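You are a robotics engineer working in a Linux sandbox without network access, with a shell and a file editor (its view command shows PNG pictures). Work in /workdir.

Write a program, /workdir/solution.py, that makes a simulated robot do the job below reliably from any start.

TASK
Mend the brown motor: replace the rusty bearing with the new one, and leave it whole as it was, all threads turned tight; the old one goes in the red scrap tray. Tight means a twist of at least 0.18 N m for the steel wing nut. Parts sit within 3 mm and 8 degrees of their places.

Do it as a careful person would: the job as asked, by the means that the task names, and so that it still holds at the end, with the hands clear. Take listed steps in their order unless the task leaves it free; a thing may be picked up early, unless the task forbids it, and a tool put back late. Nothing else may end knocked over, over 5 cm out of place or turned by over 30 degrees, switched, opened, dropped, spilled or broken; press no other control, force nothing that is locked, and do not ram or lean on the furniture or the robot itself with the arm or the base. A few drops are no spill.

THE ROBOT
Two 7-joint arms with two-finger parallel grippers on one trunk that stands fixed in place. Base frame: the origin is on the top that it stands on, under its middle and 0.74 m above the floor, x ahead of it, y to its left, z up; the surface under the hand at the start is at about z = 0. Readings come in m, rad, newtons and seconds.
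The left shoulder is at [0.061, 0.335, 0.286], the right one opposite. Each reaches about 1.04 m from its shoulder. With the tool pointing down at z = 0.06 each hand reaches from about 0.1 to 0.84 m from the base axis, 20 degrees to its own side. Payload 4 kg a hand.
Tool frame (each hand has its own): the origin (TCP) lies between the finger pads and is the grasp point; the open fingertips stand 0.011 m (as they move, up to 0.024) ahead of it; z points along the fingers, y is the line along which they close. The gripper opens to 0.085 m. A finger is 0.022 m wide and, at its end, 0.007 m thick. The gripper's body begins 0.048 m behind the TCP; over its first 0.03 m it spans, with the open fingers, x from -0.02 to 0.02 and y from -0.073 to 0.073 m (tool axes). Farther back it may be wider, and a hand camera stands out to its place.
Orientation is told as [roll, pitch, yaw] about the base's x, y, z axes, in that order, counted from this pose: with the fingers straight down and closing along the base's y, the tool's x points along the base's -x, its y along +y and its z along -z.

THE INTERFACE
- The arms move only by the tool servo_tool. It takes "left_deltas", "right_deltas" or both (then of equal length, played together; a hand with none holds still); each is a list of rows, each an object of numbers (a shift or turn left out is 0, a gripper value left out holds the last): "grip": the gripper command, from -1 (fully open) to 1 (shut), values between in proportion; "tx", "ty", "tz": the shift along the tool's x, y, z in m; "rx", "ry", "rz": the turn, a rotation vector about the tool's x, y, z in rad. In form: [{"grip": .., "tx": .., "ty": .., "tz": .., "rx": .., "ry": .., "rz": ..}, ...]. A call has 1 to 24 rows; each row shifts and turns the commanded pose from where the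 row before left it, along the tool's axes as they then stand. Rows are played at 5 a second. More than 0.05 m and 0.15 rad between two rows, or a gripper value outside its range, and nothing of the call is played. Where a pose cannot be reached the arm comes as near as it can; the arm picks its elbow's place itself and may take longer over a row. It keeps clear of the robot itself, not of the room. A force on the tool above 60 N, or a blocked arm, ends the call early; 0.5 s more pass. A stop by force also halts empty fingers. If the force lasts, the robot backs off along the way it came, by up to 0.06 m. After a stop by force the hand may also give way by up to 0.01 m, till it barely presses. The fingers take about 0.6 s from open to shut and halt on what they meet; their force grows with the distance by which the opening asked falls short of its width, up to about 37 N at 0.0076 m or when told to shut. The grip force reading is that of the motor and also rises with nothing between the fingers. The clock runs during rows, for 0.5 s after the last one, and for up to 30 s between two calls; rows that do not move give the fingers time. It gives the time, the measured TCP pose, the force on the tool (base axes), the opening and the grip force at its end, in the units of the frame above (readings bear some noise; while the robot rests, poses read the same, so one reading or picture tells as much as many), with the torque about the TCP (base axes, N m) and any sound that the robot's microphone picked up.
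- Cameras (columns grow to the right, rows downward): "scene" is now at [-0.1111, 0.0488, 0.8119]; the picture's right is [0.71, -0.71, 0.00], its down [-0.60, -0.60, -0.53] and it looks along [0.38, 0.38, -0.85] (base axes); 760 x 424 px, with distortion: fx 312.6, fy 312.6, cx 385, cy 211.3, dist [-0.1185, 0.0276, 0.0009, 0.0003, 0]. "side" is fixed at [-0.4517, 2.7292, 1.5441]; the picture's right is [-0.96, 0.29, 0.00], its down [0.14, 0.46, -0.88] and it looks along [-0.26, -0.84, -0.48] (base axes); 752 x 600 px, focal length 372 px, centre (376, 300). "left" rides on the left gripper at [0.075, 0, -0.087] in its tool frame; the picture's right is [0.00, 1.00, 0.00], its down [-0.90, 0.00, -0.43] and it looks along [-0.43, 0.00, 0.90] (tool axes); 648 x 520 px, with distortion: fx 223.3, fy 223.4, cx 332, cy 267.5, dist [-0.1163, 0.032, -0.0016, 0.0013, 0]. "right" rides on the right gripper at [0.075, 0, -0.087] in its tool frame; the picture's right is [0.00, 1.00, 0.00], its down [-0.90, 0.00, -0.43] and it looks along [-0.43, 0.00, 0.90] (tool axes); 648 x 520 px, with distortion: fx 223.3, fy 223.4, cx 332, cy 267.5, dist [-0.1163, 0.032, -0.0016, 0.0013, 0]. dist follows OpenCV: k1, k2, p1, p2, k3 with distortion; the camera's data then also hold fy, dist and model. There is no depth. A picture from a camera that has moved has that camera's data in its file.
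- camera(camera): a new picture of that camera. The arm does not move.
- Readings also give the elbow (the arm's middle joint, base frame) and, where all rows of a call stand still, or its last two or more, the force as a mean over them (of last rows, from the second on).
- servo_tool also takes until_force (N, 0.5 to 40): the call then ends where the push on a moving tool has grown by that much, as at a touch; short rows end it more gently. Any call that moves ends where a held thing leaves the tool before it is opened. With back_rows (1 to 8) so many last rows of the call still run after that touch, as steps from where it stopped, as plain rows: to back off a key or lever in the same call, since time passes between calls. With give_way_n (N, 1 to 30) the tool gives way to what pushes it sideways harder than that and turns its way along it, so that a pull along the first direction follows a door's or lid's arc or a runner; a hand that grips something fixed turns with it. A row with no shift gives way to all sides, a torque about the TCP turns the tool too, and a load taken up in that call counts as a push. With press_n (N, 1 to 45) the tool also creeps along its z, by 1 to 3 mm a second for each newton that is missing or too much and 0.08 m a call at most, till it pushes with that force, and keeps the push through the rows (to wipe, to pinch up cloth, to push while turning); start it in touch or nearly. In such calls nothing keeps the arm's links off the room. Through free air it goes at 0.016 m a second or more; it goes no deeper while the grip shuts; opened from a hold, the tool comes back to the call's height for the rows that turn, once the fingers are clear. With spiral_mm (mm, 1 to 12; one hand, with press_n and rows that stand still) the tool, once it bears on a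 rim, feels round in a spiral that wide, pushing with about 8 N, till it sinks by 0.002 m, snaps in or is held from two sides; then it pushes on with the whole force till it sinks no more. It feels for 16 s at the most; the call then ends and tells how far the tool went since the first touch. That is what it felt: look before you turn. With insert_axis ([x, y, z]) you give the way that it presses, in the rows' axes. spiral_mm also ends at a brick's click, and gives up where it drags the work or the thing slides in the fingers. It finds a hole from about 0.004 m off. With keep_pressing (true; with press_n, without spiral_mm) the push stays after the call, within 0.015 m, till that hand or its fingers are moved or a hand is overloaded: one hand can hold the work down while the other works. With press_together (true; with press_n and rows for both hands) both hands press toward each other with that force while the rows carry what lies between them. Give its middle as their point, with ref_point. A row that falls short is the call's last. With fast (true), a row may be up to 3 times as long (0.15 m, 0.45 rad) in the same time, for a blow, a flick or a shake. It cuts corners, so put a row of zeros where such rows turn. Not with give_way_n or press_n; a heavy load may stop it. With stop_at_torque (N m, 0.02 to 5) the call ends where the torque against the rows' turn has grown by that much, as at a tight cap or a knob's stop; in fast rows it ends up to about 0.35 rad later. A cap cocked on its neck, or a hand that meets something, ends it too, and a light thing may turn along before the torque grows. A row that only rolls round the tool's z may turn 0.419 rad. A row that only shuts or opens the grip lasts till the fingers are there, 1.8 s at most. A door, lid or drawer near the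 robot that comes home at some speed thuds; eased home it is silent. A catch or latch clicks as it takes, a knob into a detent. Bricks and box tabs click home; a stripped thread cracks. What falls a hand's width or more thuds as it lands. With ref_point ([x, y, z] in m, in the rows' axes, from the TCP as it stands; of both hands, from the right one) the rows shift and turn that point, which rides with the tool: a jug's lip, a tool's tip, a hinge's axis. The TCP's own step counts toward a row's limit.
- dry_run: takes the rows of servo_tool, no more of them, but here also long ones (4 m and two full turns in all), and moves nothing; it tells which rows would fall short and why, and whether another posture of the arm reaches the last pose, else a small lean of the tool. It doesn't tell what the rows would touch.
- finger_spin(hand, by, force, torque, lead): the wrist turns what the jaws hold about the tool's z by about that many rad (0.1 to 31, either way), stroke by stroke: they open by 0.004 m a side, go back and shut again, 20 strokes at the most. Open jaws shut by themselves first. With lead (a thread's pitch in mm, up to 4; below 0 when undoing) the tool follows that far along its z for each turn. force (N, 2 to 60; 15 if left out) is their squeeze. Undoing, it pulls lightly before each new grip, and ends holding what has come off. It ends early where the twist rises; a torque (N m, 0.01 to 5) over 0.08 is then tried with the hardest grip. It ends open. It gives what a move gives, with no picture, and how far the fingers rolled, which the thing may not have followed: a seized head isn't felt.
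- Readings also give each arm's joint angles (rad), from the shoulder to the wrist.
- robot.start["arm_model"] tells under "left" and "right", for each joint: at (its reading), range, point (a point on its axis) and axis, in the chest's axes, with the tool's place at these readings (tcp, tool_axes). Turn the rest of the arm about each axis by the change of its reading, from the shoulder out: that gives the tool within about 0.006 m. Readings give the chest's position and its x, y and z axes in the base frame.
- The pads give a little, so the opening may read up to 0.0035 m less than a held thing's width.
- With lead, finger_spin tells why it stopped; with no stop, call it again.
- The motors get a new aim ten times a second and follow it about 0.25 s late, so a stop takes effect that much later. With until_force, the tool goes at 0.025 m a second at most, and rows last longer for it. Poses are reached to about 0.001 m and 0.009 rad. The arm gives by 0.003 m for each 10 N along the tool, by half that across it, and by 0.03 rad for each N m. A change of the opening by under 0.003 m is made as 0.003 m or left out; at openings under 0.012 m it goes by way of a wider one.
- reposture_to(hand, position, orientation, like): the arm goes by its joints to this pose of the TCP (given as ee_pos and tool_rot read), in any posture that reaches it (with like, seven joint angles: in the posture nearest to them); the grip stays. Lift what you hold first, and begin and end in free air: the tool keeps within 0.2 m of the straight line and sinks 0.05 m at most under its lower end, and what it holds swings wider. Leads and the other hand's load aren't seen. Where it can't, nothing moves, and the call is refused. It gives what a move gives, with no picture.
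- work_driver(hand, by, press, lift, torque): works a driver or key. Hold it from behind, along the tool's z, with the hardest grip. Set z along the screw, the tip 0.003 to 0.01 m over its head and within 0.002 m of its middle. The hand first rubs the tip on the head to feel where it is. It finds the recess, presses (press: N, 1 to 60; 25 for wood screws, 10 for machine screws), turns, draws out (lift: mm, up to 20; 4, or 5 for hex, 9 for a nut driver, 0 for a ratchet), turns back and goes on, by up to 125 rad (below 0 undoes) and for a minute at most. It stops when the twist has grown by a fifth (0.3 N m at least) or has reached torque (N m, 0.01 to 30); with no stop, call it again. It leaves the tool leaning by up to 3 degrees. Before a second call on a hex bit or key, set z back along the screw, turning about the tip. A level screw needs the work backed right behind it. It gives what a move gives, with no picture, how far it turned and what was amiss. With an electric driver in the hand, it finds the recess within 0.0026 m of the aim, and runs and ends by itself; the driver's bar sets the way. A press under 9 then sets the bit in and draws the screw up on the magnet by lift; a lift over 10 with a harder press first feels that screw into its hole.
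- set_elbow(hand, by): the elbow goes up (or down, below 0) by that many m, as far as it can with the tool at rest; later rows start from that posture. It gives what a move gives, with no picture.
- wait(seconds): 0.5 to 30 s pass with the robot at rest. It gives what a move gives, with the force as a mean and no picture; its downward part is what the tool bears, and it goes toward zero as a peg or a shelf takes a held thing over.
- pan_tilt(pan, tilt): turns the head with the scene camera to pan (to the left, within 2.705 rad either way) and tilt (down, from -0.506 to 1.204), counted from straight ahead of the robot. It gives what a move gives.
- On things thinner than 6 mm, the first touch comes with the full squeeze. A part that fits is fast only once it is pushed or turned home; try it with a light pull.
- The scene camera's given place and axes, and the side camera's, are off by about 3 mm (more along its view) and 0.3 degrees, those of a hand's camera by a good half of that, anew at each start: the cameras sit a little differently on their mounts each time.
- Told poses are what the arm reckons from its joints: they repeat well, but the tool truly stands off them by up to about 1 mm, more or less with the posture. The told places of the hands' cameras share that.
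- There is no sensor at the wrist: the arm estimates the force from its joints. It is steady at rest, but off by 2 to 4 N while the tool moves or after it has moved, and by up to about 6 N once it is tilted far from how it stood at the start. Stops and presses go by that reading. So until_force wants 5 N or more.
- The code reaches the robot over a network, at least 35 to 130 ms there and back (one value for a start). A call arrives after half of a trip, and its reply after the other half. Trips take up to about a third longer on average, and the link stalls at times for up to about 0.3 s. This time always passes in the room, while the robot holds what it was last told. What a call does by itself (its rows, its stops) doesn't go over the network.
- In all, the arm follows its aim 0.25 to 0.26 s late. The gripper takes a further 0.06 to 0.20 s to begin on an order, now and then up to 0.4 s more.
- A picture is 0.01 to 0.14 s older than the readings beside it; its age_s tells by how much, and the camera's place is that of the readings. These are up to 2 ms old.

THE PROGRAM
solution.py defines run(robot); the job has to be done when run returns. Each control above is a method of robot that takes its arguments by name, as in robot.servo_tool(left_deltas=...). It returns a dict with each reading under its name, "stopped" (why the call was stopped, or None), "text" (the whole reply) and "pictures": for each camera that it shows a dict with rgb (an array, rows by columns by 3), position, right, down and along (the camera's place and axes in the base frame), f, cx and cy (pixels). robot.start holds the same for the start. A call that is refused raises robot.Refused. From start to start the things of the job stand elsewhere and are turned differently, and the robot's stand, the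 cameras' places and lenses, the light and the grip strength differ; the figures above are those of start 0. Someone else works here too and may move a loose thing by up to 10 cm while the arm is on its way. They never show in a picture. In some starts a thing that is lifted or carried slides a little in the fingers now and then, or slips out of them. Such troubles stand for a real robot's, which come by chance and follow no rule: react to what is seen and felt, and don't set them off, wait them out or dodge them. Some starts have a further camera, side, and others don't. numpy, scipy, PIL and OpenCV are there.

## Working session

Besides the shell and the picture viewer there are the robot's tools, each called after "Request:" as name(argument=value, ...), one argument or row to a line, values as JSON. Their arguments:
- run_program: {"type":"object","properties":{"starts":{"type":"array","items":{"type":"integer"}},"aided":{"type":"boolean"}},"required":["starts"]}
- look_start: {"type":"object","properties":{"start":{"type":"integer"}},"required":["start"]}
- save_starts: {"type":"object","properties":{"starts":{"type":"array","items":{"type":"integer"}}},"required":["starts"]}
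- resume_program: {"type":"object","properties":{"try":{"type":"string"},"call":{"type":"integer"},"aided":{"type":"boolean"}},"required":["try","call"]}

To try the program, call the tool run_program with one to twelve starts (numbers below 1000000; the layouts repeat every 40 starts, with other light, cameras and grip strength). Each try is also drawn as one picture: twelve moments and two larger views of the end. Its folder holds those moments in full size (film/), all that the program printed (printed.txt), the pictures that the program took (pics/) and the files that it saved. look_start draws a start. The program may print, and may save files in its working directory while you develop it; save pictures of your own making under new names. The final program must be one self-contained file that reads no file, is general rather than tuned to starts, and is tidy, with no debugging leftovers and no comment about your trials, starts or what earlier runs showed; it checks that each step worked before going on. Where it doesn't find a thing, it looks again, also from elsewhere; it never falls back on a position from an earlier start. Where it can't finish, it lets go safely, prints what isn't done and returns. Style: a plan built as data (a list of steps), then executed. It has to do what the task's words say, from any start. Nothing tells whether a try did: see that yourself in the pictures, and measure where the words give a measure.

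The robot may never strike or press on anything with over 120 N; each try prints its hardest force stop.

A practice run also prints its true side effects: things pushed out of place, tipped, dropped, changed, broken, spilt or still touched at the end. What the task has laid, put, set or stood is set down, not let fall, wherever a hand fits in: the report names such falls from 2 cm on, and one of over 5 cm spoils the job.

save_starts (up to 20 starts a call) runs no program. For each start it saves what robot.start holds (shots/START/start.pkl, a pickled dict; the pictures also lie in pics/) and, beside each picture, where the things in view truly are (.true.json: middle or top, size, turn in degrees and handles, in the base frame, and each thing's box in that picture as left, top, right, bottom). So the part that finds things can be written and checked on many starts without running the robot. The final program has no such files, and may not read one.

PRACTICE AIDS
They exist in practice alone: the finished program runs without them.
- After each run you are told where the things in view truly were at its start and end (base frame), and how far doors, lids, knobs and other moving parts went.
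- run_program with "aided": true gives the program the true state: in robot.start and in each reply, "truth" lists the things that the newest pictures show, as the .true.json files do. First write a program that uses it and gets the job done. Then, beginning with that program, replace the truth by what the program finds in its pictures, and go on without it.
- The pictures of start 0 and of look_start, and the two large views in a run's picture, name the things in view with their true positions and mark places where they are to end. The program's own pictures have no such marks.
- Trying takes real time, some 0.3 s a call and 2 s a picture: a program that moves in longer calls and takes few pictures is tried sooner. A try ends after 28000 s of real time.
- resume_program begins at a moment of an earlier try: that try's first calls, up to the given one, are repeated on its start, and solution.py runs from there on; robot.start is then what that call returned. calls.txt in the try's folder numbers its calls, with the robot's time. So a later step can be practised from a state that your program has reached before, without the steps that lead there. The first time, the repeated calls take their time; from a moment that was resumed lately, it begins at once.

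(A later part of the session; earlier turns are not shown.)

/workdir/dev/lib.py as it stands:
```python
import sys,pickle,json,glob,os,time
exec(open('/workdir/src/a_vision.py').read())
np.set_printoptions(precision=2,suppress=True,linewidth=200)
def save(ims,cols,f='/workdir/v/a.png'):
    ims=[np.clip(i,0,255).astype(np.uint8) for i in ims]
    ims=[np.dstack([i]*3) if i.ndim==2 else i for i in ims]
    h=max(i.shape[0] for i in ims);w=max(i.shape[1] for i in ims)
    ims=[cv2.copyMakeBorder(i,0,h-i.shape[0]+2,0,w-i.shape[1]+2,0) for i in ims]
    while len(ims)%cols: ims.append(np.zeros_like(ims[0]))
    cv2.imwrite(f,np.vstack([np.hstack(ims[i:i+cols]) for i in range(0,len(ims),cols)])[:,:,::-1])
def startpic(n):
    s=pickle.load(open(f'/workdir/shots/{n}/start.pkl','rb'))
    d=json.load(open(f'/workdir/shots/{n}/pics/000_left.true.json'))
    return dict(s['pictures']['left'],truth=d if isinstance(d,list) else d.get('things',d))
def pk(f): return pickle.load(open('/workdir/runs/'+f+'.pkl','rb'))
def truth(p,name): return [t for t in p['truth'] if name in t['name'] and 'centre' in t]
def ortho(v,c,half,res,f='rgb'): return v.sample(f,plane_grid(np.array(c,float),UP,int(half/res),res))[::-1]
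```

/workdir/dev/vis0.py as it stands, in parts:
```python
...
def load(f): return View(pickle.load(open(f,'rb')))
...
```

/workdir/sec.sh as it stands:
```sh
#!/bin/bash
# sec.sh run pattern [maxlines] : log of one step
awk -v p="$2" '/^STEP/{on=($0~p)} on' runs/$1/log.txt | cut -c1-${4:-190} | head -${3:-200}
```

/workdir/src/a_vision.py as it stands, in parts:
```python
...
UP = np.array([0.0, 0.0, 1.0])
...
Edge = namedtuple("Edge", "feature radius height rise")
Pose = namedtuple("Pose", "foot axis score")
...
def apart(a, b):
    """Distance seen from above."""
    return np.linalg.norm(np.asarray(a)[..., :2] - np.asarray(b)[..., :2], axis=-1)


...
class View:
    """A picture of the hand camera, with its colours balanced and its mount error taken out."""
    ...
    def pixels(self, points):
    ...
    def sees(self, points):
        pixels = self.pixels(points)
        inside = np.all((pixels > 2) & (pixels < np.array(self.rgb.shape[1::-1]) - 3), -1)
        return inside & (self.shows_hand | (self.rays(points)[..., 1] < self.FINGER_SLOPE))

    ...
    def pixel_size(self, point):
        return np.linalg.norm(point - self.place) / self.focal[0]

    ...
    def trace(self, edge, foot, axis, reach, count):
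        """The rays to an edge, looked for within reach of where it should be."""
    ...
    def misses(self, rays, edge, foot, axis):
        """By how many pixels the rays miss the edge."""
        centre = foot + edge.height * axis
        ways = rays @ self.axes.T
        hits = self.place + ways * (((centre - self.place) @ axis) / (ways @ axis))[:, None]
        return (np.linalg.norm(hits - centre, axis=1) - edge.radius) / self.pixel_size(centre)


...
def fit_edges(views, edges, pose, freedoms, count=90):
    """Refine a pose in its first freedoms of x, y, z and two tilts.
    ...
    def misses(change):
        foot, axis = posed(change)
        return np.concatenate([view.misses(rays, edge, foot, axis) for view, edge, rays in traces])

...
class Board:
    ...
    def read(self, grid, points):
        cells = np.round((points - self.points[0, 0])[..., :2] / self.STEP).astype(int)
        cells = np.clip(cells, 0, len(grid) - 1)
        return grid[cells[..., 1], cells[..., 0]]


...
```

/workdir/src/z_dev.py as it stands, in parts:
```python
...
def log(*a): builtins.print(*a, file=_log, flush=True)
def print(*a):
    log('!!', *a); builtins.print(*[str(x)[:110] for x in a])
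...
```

```bash
cd /workdir && grep -n "T:" runs/015_start2/log.txt | grep newbea | head -3 | cut -c1-250; ./sec.sh 015_start2 'third wing nut on|third wing nut t|canopy back' 230 165 | grep -v "0.0040 0.0004" | grep -v PIC | grep -v "=best_match (v.. v"
```

```text
170:  #111 244s 13r  [401.1 532.4 81.2] r-2,-2,1.643 F0,-0,1 M0.00 o12.9   T:newbea[377.0 547.0 15.0]t0y127 rel[-24.1 14.6 -66.2]
366:  #239 522s 7r  [376.4 546.8 112.2] r-2,-2,-3.077 F-0,-0,-1 M0.17 o34.8   T:newbea[376.0 547.0 91.0]t52y112 rel[-0.4 0.2 -21.2]
367:  #240 523s 5r  [374.7 547.4 77.4] r-2,-2,-3.075 F-3,-1,8 M0.19 o34.8   T:newbea[374.0 547.0 57.0]t42y116 rel[-0.7 -0.4 -20.4]
STEP set the third wing nut on its stud at call 426 cpu 66
  #427 917s 2r  [399.2 532.7 166.4] r-5,5,2.372 F0,-1,1 M0.11 o24.0  
  #428 918s 4r  [399.0 531.7 165.8] r-5,5,-3.074 F0,-1,2 M0.15 o24.0  
  #429 920s 4r  [407.8 549.6 174.9] r2,0,-3.075 F1,-1,1 M0.05 o24.0  
 =best_match (v63) . 0.0171 [482.5 554.7 48.0] 0.0200 0.0010 -> P([482.5 554.7 48.0] t0.0@0 s0.77)
 =fit_edges (v63) . P([482.5 554.7 48.0] t0.0@0 s0.77) 2 -> P([482.2 555.1 48.0] t0.0@0 s0.99)
  #431 922s 6r  [467.8 488.3 174.7] r2,2,-3.083 F0,2,0 M0.02 o24.0  
 =best_match (v64) . 0 [543.4 494.0 64.8] 0.0040 0.0001 -> P([543.2 493.6 64.8] t0.0@0 s0.40)
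 >locate third wing nut
  #433 924s 7r  [573.5 539.6 175.1] r2,4,-3.073 F1,-1,0 M0.06 o24.0  
 =best_match (v65) . 0.0100 [646.9 545.1 263.4] 0.1200 0.0010 (0.0090 0.0484 0.0510 0.0648) -> P([647.9 545.1 9.0] t0.0@0 s0.28)
  #435 926s 5r  [643.5 544.9 175.0] r2,4,-3.073 F0,-0,1 M0.09 o24.0  
  #437 928s 6r  [573.3 540.4 174.8] r2,4,-3.073 F1,-1,1 M0.15 o24.0  
 =best_match (v67) . 0.0100 [647.9 545.1 9.0] 0.0040 0.0002 -> P([646.5 544.7 9.0] t0.0@0 s0.30)
 =wing_angle v67 [646.5 544.7 9.0] -> 2.8600
 >close_on third wing nut P([646.5 544.7 9.0] t0.0@0 s0.30) -3.4232
  #439 929s 1r  [573.0 539.8 175.1] r2,4,-3.073 F2,-2,1 M0.14 o24.0  
  #440 931s 9r  [646.9 544.1 60.7] r3,0,2.857 F-0,-1,2 M0.17 o24.0  
 >settle [646.5 544.7 61.0] .
  #441 932s 2r  [646.9 544.2 61.0] r3,0,2.857 F-0,-1,2 M0.17 o24.0  
  #442 934s 7r until_=8 [646.2 545.2 34.9] r3,0,2.857 F-0,-1,2 M0.12 o24.0  
 >settle [646.5 544.7 36.0] .
  #443 935s 2r  [647.4 544.5 36.4] r3,0,2.857 F-1,-1,0 M0.10 o24.0  
  #444 936s 2r  [646.4 545.3 36.5] r3,0,2.857 F-0,-2,2 M0.09 o24.0  
  #445 937s 1r  [646.4 545.3 36.5] r3,0,2.857 F-0,-2,2 M0.09 o12.9  
  #446 940s 9r  [645.8 545.7 139.8] r3,0,2.857 F-1,-2,0 M0.08 o12.9  
  #447 942s 10r  [543.2 493.5 102.7] r3,0,2.857 F0,-0,-0 M0.18 o12.9  
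 >settle [543.0 493.7 95.3] .
  #448 943s 2r  [543.5 493.5 95.3] r3,0,2.857 F2,-1,-0 M0.16 o12.9  
  #449 945s 11r until_=5 [543.2 493.4 91.5] r3,0,2.857 F0,0,0 M0.10 o12.9 TOUCH 
  #450 946s 1r  [543.3 493.5 95.8] r3,0,2.857 F1,-2,1 M0.10 o12.9  
 >settle [543.9 493.4 95.3] .
  #451 946s 2r  [544.1 492.7 95.5] r3,0,2.857 F2,-2,-0 M0.12 o12.9  
  #452 947s 2r  [544.8 493.7 95.2] r3,0,2.857 F-0,-0,1 M0.12 o12.9  
  #453 948s 2r  [543.9 492.7 95.3] r3,0,2.857 F0,-1,1 M0.14 o12.9  
  #454 949s 2r  [543.2 493.5 95.4] r3,0,2.857 F0,-1,0 M0.16 o12.9  
  #455 951s 11r until_=5 [543.3 493.6 91.6] r3,0,2.857 F1,-1,1 M0.14 o12.9 TOUCH 
  #456 952s 1r  [543.5 493.9 95.3] r3,0,2.857 F1,0,1 M0.14 o12.9  
 >settle [542.0 494.0 95.3] .
  #457 953s 2r  [542.8 494.2 95.6] r3,0,2.857 F2,-2,1 M0.16 o12.9  
  #458 954s 2r  [542.0 493.5 95.2] r3,0,2.857 F0,-1,1 M0.15 o12.9  
  #459 956s 11r until_=5 [542.0 494.2 84.3] r3,0,2.857 F1,-2,1 M0.11 o12.9 TOUCH 
  #460 957s 1r  [542.0 494.3 84.2] r3,0,2.857 F0,-2,1 M0.12 o23.7  
  #461 958s 2r  [541.5 493.9 114.9] r3,2,2.857 F0,-1,1 M0.02 o23.7  
STEP turn the third wing nut tight at call 461 cpu 67
  #462 959s 2r  [541.5 494.4 166.2] r2,2,2.857 F0,1,1 M0.09 o23.7  
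  #463 962s 10r  [407.1 550.4 175.3] r2,0,-3.077 F-2,-2,0 M0.02 o23.7  
 =best_match (v68) . 0.0171 [482.2 555.1 48.0] 0.0200 0.0010 -> P([482.2 555.1 48.0] t0.0@0 s0.78)
 =fit_edges (v68) . P([482.2 555.1 48.0] t0.0@0 s0.78) 2 -> P([482.3 555.0 48.0] t0.0@0 s0.99)
  #465 964s 6r  [468.5 489.1 175.3] r2,0,-3.077 F1,-1,1 M0.13 o23.7  
 =best_match (v69) . 0.0100 [543.4 494.0 57.0] 0.0040 0.0002 -> P([542.8 493.8 57.0] t0.0@0 s0.39)
 =wing_angle v69 [542.8 493.8 57.0] -> 2.8800
 >close_on third wing nut P([542.8 493.8 57.0] t0.0@0 s0.39) -3.4032
  #467 965s 1r  [468.5 489.2 175.4] r2,0,-3.077 F1,-1,1 M0.13 o23.7  
  #468 967s 9r  [542.5 493.4 109.0] r2,-3,2.882 F-0,-2,1 M0.06 o23.7  
 >settle [542.8 493.8 109.0] .
  #469 969s 6r until_=8 [542.5 494.0 83.9] r2,-3,2.882 F1,-0,0 M0.09 o23.7  
 >settle [542.8 493.8 84.0] .
  #470 970s 1r  [542.7 494.1 84.1] r2,-3,2.882 F1,0,0 M0.08 o12.9  
  #471 971s 4r stop_a=0.33 [543.9 494.8 83.7] r-3,2,1.634 F2,1,0 M0.22 o12.9  
  #472 976s 13r  [543.5 493.5 84.8] r5,0,-1.505 F2,-2,1 M0.07 o12.9  
  #473 979s 8r stop_a=0.33 [544.0 493.0 84.2] r-7,0,1.635 F4,-3,2 M0.11 o12.9  
  #474 984s 13r  [543.6 493.6 83.1] r3,-5,-1.503 F2,-0,1 M0.10 o12.9  
  #475 986s 8r stop_a=0.33 [543.9 492.7 82.5] r-5,0,1.635 F5,-1,0 M0.18 o12.9  
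  #476 991s 13r  [543.1 493.3 82.7] r7,0,-1.506 F3,-1,0 M0.06 o12.9  
  #477 994s 8r stop_a=0.33 [543.4 492.8 82.3] r-7,0,1.632 F0,-4,2 M0.03 o12.9  
  #478 998s 13r  [543.1 493.6 82.7] r0,-2,-1.503 F2,1,1 M0.13 o12.9  
  #479 1001s 8r stop_a=0.33 [543.5 492.4 82.5] r-5,2,1.630 F2,-4,2 M0.15 o12.9  
  #480 1005s 13r  [543.0 493.6 81.5] r7,-2,-1.506 F3,-1,0 M0.03 o12.9  
  #481 1008s 8r stop_a=0.33 [543.5 492.5 81.2] r-1,5,1.632 F4,-5,0 M0.01 o12.9  
  #482 1013s 13r  [543.0 493.8 81.3] r5,2,-1.504 F1,-2,1 M0.23 o12.9  
  #483 1016s 8r stop_a=0.33 [543.5 492.2 80.9] r-5,4,1.635 F2,-5,0 M0.11 o12.9  
  #484 1021s 13r  [543.0 493.1 81.0] r5,-2,-1.506 F1,-0,0 M0.10 o12.9  
  #485 1024s 8r stop_a=0.33 [543.4 492.7 81.0] r-4,3,1.634 F-0,-4,0 M0.09 o12.9  
  #486 1030s 13r  [542.6 494.1 80.2] r2,2,-1.504 F0,0,1 M0.03 o12.9  
  #487 1032s 8r stop_a=0.33 [543.1 491.6 79.9] r-4,4,1.632 F3,-5,0 M0.10 o12.9   T:ceimot[483.0 555.0 71.0]t0y-136 rel[-60.1 63.4 -8.9]
  #488 1037s 13r  [542.8 493.8 79.7] r-2,-2,-1.503 F1,-0,1 M0.09 o12.9  
  #489 1040s 8r stop_a=0.33 [543.2 492.2 79.5] r-5,5,1.632 F2,-7,1 M0.19 o12.9   T:ceimot[483.0 555.0 71.0]t0y-135 rel[-60.2 62.8 -8.5]
  #490 1045s 13r  [542.7 493.6 79.6] r2,-2,-1.505 F2,-0,2 M0.06 o12.9   T:ceimot[483.0 555.0 71.0]t0y-136 rel[-59.7 61.4 -8.6]
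  #491 1048s 8r stop_a=0.33 [543.2 492.6 79.2] r-5,4,1.635 F-1,-6,1 M0.04 o12.9   T:ceimot[483.0 555.0 71.0]t0y-135 rel[-60.2 62.4 -8.2]
  #492 1053s 13r  [542.5 493.7 78.5] r5,-3,-1.501 F2,1,-0 M0.12 o12.9  
  #493 1058s 23r stop_a=0.33 [542.8 492.7 78.0] r0,6,1.633 F3,-4,1 M0.10 o12.9   T:ceimot[482.0 555.0 71.0]t0y-136 rel[-60.8 62.3 -7.0]
  #494 1064s 13r  [542.6 494.2 78.3] r0,2,-1.506 F0,-0,2 M0.15 o12.9  
  #495 1069s 23r stop_a=0.33 [542.3 493.7 78.0] r-4,0,1.974 F0,-1,1 M-0.10 o12.0 stopped in row 22 (left hand): the torque grew by the amount asked; the commanded po
 >pull_tight third wing nut
  #496 1070s 1r  [542.3 493.6 78.0] r-5,0,1.934 F-1,-2,1 M0.57 o12.0  
  #497 1070s 1r  [542.3 493.6 78.0] r-5,0,1.874 F-1,-2,3 M0.58 o12.3  
  #498 1071s 1r  [542.3 493.5 78.0] r-7,-2,1.813 F0,-2,1 M0.38 o12.3  
  #499 1072s 1r  [542.3 493.6 78.0] r-7,-2,1.801 F-1,0,1 M0.03 o24.3  
  #500 1073s 2r  [542.1 493.6 108.3] r-7,-2,1.801 F-0,-1,2 M-0.10 o24.3  
STEP put the canopy back at call 500 cpu 68
  #501 1074s 2r  [541.9 493.5 165.8] r-7,-2,1.801 F2,0,1 M-0.02 o24.3  
  #502 1076s 5r  [542.4 493.1 165.9] r-3,1,-3.077 F1,-0,-1 M0.14 o24.3  
  #503 1078s 8r  [407.8 550.6 174.7] r-1,3,-3.080 F0,-1,0 M0.10 o24.3  
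 =best_match (v70) . 0.0171 [482.3 555.0 48.0] 0.0200 0.0010 -> P([481.3 555.0 48.0] t0.0@0 s0.78)
 =fit_edges (v70) . P([481.3 555.0 48.0] t0.0@0 s0.78) 2 -> P([481.4 555.2 48.0] t0.0@0 s0.99)
 >locate canopy
  #505 1081s 9r  [570.1 632.2 175.0] r0,3,-3.080 F-0,-1,0 M-0.01 o24.3  
 =best_match (v71) . 0.0240 [643.5 637.1 263.8] 0.1200 0.0010 (0.0090 0.0484 0.0648 0.0960) -> P([643.5 637.1 9.0] t0.0@0 s0.61)
  #507 1083s 5r  [639.5 635.8 175.5] r0,3,-3.080 F-1,-0,-0 M0.06 o24.3  
 =fit_edges (v71 v72) . P([643.3 637.5 7.0] t0.0@0 s0.66) 5 -> P([643.5 637.8 7.9] t1.2@-70 s0.91)
 =grip_yaw canopy P([643.5 637.8 7.9] t1.2@-70 s0.91) -> -3.0750
 >close_on canopy P([643.5 637.8 7.9] t1.2@-70 s0.91) -3.0750
  #509 1086s 1r  [639.3 636.0 175.4] r0,3,-3.080 F-1,-0,-0 M0.06 o75.6  
  #510 1088s 6r  [644.0 637.5 65.5] r0,3,-3.080 F1,-1,2 M0.07 o75.6  
 >settle [643.5 637.6 64.9] .
  #511 1090s 7r until_=8 [643.7 637.4 40.0] r0,3,-3.080 F1,-1,2 M0.08 o75.6  
 >settle [643.5 637.6 39.9] .
  #512 1091s 1r  [643.8 637.5 40.4] r0,3,-3.080 F1,-1,2 M0.07 o53.1  
  #513 1093s 3r  [644.0 637.2 76.1] r0,3,-3.080 F1,-1,1 M0.09 o53.1  
  #514 1094s 4r  [643.9 637.3 80.8] r0,3,-3.080 F0,-1,-0 M0.10 o53.1  
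 =best_match (v73) . 0.0240 [643.6 637.3 48.3] 0.0120 0.0006 . ([7.1 -19.5 999.8]) -> P([641.0 637.7 46.3] t1.2@-70 s0.59)
 =fit_edges (v73) . P([641.0 637.7 46.3] t1.2@-70 s0.59) 5 -> P([643.3 637.4 48.8] t0.5@23 s0.77)
 >hold_over_shaft -3.0750
  #516 1096s 6r  [643.9 637.3 144.6] r0,3,-3.078 F0,-1,1 M0.02 o53.1  
  #517 1100s 14r  [481.4 555.9 173.1] r0,3,-3.080 F0,-1,1 M0.05 o53.1  
 =best_match (v74) . 0.0240 [480.8 556.0 141.1] 0.0120 0.0006 . ([7.8 3.3 1000.0]) -> P([479.4 556.0 139.1] t0.5@23 s0.61)
 =fit_edges (v74) . P([479.4 556.0 139.1] t0.5@23 s0.61) 5 -> P([481.2 556.0 141.2] t0.1@24 s0.71)
 =best_match (v74) . 0.0171 [481.4 555.2 48.0] 0.0200 0.0010 -> P([481.4 555.2 48.0] t0.0@0 s0.58)
 =fit_edges (v74) . P([481.4 555.2 48.0] t0.0@0 s0.58) 2 -> P([481.6 555.1 48.0] t0.0@0 s0.80)
 >settle [481.9 555.0 173.9] .
  #519 1101s 2r  [481.5 555.7 173.8] r-1,3,-3.080 F2,-3,-0 M0.08 o53.1  
  #520 1102s 2r  [482.4 555.2 173.9] r-1,3,-3.080 F0,-2,0 M0.06 o53.1  
 >settle [481.9 555.0 167.9] .
  #521 1103s 2r  [481.8 555.0 168.0] r0,3,-3.080 F0,-0,0 M0.06 o53.1  
 >slide_home 
  #522 1105s 8r until_=6 [482.1 555.0 158.8] r0,3,-3.080 F1,-2,1 M0.00 o53.1 TOUCH 
  #523 1113s 6r press_=8 spiral=4 [480.8 554.2 127.7] r-9,12,-3.079 F1,-0,3 M0.00 o53.1 stopped in row 6 (left hand): it sank and bears again, or is held from two si
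  #524 1114s 5r until_=6 [480.7 554.2 127.7] r-9,12,-3.079 F1,0,2 M-0.01 o53.1 TOUCH 
  #525 1116s 1r  [480.7 554.2 127.6] r-9,12,-3.079 F1,-0,1 M-0.01 o75.6  
  #526 1116s 2r  [481.2 553.7 157.9] r-11,14,-3.079 F-2,-1,0 M0.01 o75.6  
 >locate canopy
  #527 1117s 1r  [480.3 553.9 165.4] r-10,12,-3.079 F-2,1,0 M0.01 o75.6  
  #528 1119s 6r  [406.0 549.4 174.1] r-3,5,-3.079 F-0,-1,-1 M0.10 o75.6  
 =best_match (v75) . 0.0240 [479.1 553.8 262.8] 0.1200 0.0010 (0.0090 0.0484 0.0648 0.0960) -> P([481.1 554.8 96.0] t0.0@0 s1.09)
  #530 1121s 6r  [475.9 554.6 174.8] r-3,5,-3.079 F0,0,0 M0.06 o75.6  
 =fit_edges (v75 v76) . P([480.5 554.2 96.0] t0.0@0 s1.11) 5 -> P([481.5 554.5 96.0] t1.7@-167 s0.80)
!! The motor is mended.
  #532 1124s 3r  [475.2 554.8 270.7] r-4,7,-3.079 F0,-2,2 M0.02 o75.6  
real 1774.9860985279083
```

```bash
cd /workdir && cat >> dev/lib.py <<'E'
def vw(run,n):
    p=pickle.load(open(f'/workdir/runs/{run}/v{n}.pkl','rb')); p['rgb']=cv2.imdecode(p['png'],1)
    v=View(p,p['mount'],p['gains']); v.p=p; v.n=n; return v
def nviews(run): return len(glob.glob(f'/workdir/runs/{run}/v*.pkl'))
def crop(v,pt,half=0.03,size=240,f='rgb'):
    pt=np.array(pt,float); c=v.pixels(pt); h=half/v.pixel_size(pt); s=size/2/h
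    M=np.array([[s,0,size/2-s*c[0]],[0,s,size/2-s*c[1]]],float)
    return cv2.warpAffine(v.features[f],M,(size,size),flags=cv2.INTER_CUBIC)
E
python3 - <<'E'
exec(open('/workdir/dev/lib.py').read())
ims=[]
for n in (65,66,67): ims.append(crop(vw('015_start2',n),(0.6475,0.545,0.018),0.025))
for n in (64,69): ims.append(crop(vw('015_start2',n),(0.543,0.4938,0.065),0.025))
P=np.array((0.578,0.778,0.015))
L=[]
for n in range(51,nviews('015_start0')+1):
    v=vw('015_start0',n)
    if v.sees(P): L.append((np.linalg.norm(v.place-P),n))
L.sort(); print(L[:12])
seen=[]
for d,n in L:
    v=vw('015_start0',n)
    if all(np.linalg.norm(v.place-s)>0.02 for s in seen):
        seen.append(v.place); ims.append(crop(v,P,0.025)); print(n,v.place,[ (t['tilt'],t['yaw'],t['size'],t['foot_top_z']) for t in truth(v.p,'nut') if apart(t['centre'],P)<0.01])
    if len(seen)==5: break
save(ims,5)
E
```

```text
[(np.float64(0.24756923206655154), 161), (np.float64(0.24767059552480508), 132), (np.float64(0.24781655213152964), 103), (np.float64(0.2482881840905911), 74), (np.float64(0.25757637855100246), 111), (np.float64(0.2575816126227284), 140), (np.float64(0.2576807484451995), 53), (np.float64(0.25878290486825917), 82), (np.float64(0.27629150168671074), 134), (np.float64(0.27677639249959657), 84), (np.float64(0.27685074394769593), 55), (np.float64(0.2769169217109147), 113)]
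161 [0.54 0.78 0.26] [(118, -176.0, [0.029, 0.013, 0.018], [0.005, 0.024])]
111 [0.53 0.71 0.26] [(118, -176.0, [0.029, 0.013, 0.018], [0.005, 0.024])]
134 [0.58 0.65 0.26] [(118, -176.0, [0.029, 0.013, 0.018], [0.005, 0.024])]
156 [0.52 0.64 0.26] [(118, -176.0, [0.029, 0.013, 0.018], [0.005, 0.024])]
102 [0.52 0.6  0.26] [(118, -176.0, [0.029, 0.013, 0.018], [0.005, 0.024])]
```

View /workdir/v/a.png

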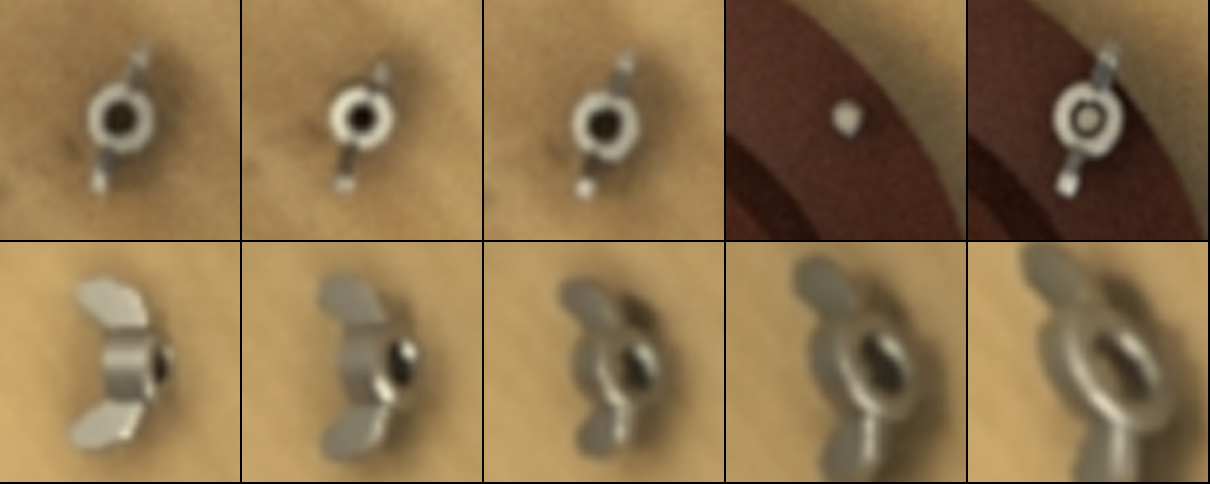

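```bash
cd /workdir && cat > dev/t2.py <<'E'
exec(open('/workdir/dev/lib.py').read())
import re
for run in ('015_start2','015_start11','015_start0'):
    L=open(f'runs/{run}/log.txt').read().split('\n')
    for i,l in enumerate(L):
        m=re.match(r' =wing_angle v(\d+) \[(\S+) (\S+) (\S+)\]',l)
        if not m or float(m[4])>20: continue
        n=int(m[1]); P=np.array([float(m[k]) for k in (2,3,4)])/1e3
        V=[vw(run,k) for k in (n-2,n-1,n)]
        tr=[t['centre'] for t in truth(V[2].p,'nut') if apart(t['centre'],P)<0.01]
        out=[]
        for E in ([Edge('blue',0.0034,0.008,1)],[Edge('blue',0.0065,0.008,-1)],[Edge('blue',0.0034,0.008,1),Edge('blue',0.0065,0.008,-1)]):
            p=fit_edges(V[:2],E,Pose(P,UP,0),3,36)
            rs=[np.median(V[0].misses(V[0].trace(e,p.foot,UP,0.001,36),e,p.foot,UP))*V[0].pixel_size(P)*1e3+e.radius*1e3 for e in E]
            out.append((p.foot*1e3,round(p.score,2),np.round(rs,2)))
        q=[fit_edges([v],E,Pose(P,UP,0),2,36).foot[:2]*1e3 for v in V]
        print(run,n,P[:2]*1e3,tr,*[f'{a} {b} {c}' for a,b,c in out],*q)
E
python3 dev/t2.py
```

```text
015_start2 53 [532.7 712.9] [[0.534, 0.713, 0.018]] [532.44 713.02   5.94] 0.83 [3.2] [532.43 713.01   7.21] 0.99 [6.34] [532.43 713.     7.02] 0.97 [3.18 6.34] [532.49 712.93] [532.89 713.15] [532.71 712.98]
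015_start2 60 [363.1 477.1] [[0.364, 0.477, 0.018]] [363.18 477.14   8.89] 0.89 [3.19] [363.   477.     9.29] 0.96 [6.23] [363.07 477.04   9.31] 0.97 [3.16 6.26] [363.19 477.12] [362.84 476.93] [363.02 477.16]
015_start2 67 [646.5 544.7] [[0.649, 0.545, 0.018]] [647.66 545.1    7.33] 0.81 [3.17] [647.66 545.08   8.86] 0.97 [6.33] [647.64 545.08   8.59] 0.97 [3.16 6.34] [647.74 545.02] [647.63 545.19] [646.52 544.76]
015_start11 53 [632.3 687.5] [[0.632, 0.687, 0.018]] [632.   687.65   4.42] 0.74 [3.06] [632.21 687.49   8.99] 1.0 [6.41] [632.15 687.51   8.54] 0.83 [2.93 6.43] [632.2  687.67] [632.23 687.3 ] [632.34 687.72]
015_start11 60 [374.1 587.1] [[0.375, 0.587, 0.018]] [373.72 586.89   6.59] 0.61 [3.02] [374.09 586.87   9.4 ] 0.99 [6.27] [374.02 586.91   8.85] 0.85 [2.88 6.3 ] [374.05 587.15] [374.   586.62] [373.97 587.24]
015_start11 67 [683.9 583.2] [[0.684, 0.583, 0.018]] [683.84 583.6    5.36] 0.74 [3.12] [683.94 583.47   9.07] 1.0 [6.43] [683.88 583.5    8.66] 0.84 [3.03 6.46] [683.91 583.63] [683.93 583.31] [683.81 583.35]
015_start0 50 [530.7 713.9] [[0.532, 0.714, 0.018]] [530.77 713.91   7.9 ] 0.97 [3.12] [530.78 713.93   8.69] 0.97 [6.2] [530.78 713.92   8.5 ] 0.99 [3.12 6.22] [530.91 713.96] [530.8  713.92] [530.7  713.87]
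```

```bash
cd /workdir && cat > dev/t3.py <<'E'
exec(open('/workdir/dev/lib.py').read())
for run in ('015_start2','015_start11','015_start0'):
    O=[]
    for n in range(1,min(nviews(run),80)+1):
        p=pickle.load(open(f'/workdir/runs/{run}/v{n}.pkl','rb'))
        A=Rotation.from_euler('xyz',p['rot']).as_matrix()@np.diag([-1.,1,-1])
        O.append(A.T@(np.array(p['position'])-p['tcp'])*1e3)
    O=np.array(O); m=np.median(O,0); d=np.linalg.norm(O-m,axis=1)
    print(run,m,np.percentile(d,[50,75,90,95,100]),[(i+1,round(float(x),1)) for i,x in enumerate(d) if x>0.45])
print({k:v for k,v in p.items() if k not in('png','truth')})
E
python3 dev/t3.py;  ./sec.sh 015_start11 'new bearing' 230 175 | grep -E "fit_edges|!!|T:"
```

```text
015_start2 [ 74.58  -0.11 -87.25] [0.25 0.34 0.45 0.52 1.17] [(1, 0.5), (2, 0.5), (3, 1.2), (4, 0.6), (6, 0.8), (27, 0.5), (67, 0.8), (68, 0.5), (76, 0.5)]
015_start11 [ 75.17   0.43 -87.15] [0.29 0.37 0.45 0.48 0.89] [(3, 0.8), (5, 0.5), (6, 0.9), (29, 0.5), (35, 0.5), (48, 0.5), (67, 0.5), (69, 0.5)]
015_start0 [ 74.6    0.04 -87.22] [0.27 0.36 0.47 0.55 1.02] [(3, 0.7), (5, 0.8), (6, 1.0), (25, 0.5), (29, 0.6), (30, 0.6), (36, 0.5), (39, 0.5), (43, 0.5)]
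{'position': array([0.48, 0.56, 0.26]), 'right': array([ 0.14, -0.99, -0.  ]), 'down': array([-0.89, -0.13,  0.43]), 'along': array([-0.43, -0.06, -0.9 ]), 'f': 223.3, 'cx': 332.0, 'cy': 267.5, 'fy': 223.4, 'dist': array([-0.12,  0.03, -0.  ,  0.  ,  0.  ]), 'model': 'radial', 'age_s': 0.034, 'tcp': [0.4068, 0.5458, 0.1757], 'rot': [-0.001, 0.0, -3.002], 'opening': 0.024, 'mount': array([ 0., -0.,  0.,  0.,  0., -0.]), 'gains': array([0.98, 0.97, 0.87])}
 =fit_edges (v31) . P([520.6 590.3 48.4] t0.0@0 s1.14) 2 -> P([520.2 590.2 48.4] t0.0@0 s1.00)
 =fit_edges (v33 v34) . P([365.9 522.3 8.0] t0.0@0 s0.74) 5 -> P([365.6 522.2 8.7] t1.3@20 s1.00)
 =fit_edges (v35) . P([365.0 521.6 49.0] t1.3@20 s0.87) 5 -> P([365.3 521.6 49.9] t0.5@29 s0.99)
 =fit_edges (v36) . P([518.8 589.1 140.0] t0.6@55 s0.76) 5 -> P([520.7 589.3 142.4] t0.4@91 s1.00)
 =fit_edges (v36) . P([520.2 589.2 48.4] t0.0@0 s0.98) 2 -> P([520.5 589.7 48.4] t0.0@0 s0.82)
 =fit_edges (v37 v38) . P([520.9 590.0 68.0] t0.0@0 s0.70) 5 -> P([519.3 591.5 69.6] t11.6@-41 s0.80)
!! fit the new bearing: the new bearing is not on its seat
 =fit_edges (v39) . P([520.5 589.7 48.4] t0.0@0 s1.14) 2 -> P([520.5 589.8 48.4] t0.0@0 s1.00)
 =fit_edges (v40 v41) . P([520.7 589.8 67.0] t0.0@0 s0.70) 5 -> P([520.4 590.4 68.2] t2.8@-51 s0.76)
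```

```bash
cd /workdir && python3 - <<'E'
exec(open('/workdir/dev/lib.py').read())
ims=[]
M=np.array([0.483,0.555,0.03])
ims.append(crop(vw('015_start2',33),(0.41,0.55,0.02),0.07,400))
ims.append(crop(vw('015_start2',30),M,0.13,400))
ims.append(crop(vw('015_start2',42),M,0.15,400))
ims.append(crop(vw('015_start2',35),(0.372,0.547,0.06),0.05,400))
ims.append(crop(vw('015_start2',73),(0.643,0.637,0.06),0.06,400))
ims.append(crop(vw('015_start2',46),(0.484,0.554,0.16),0.2,400))
save(ims,3)
E
```

```text
(no output)
```

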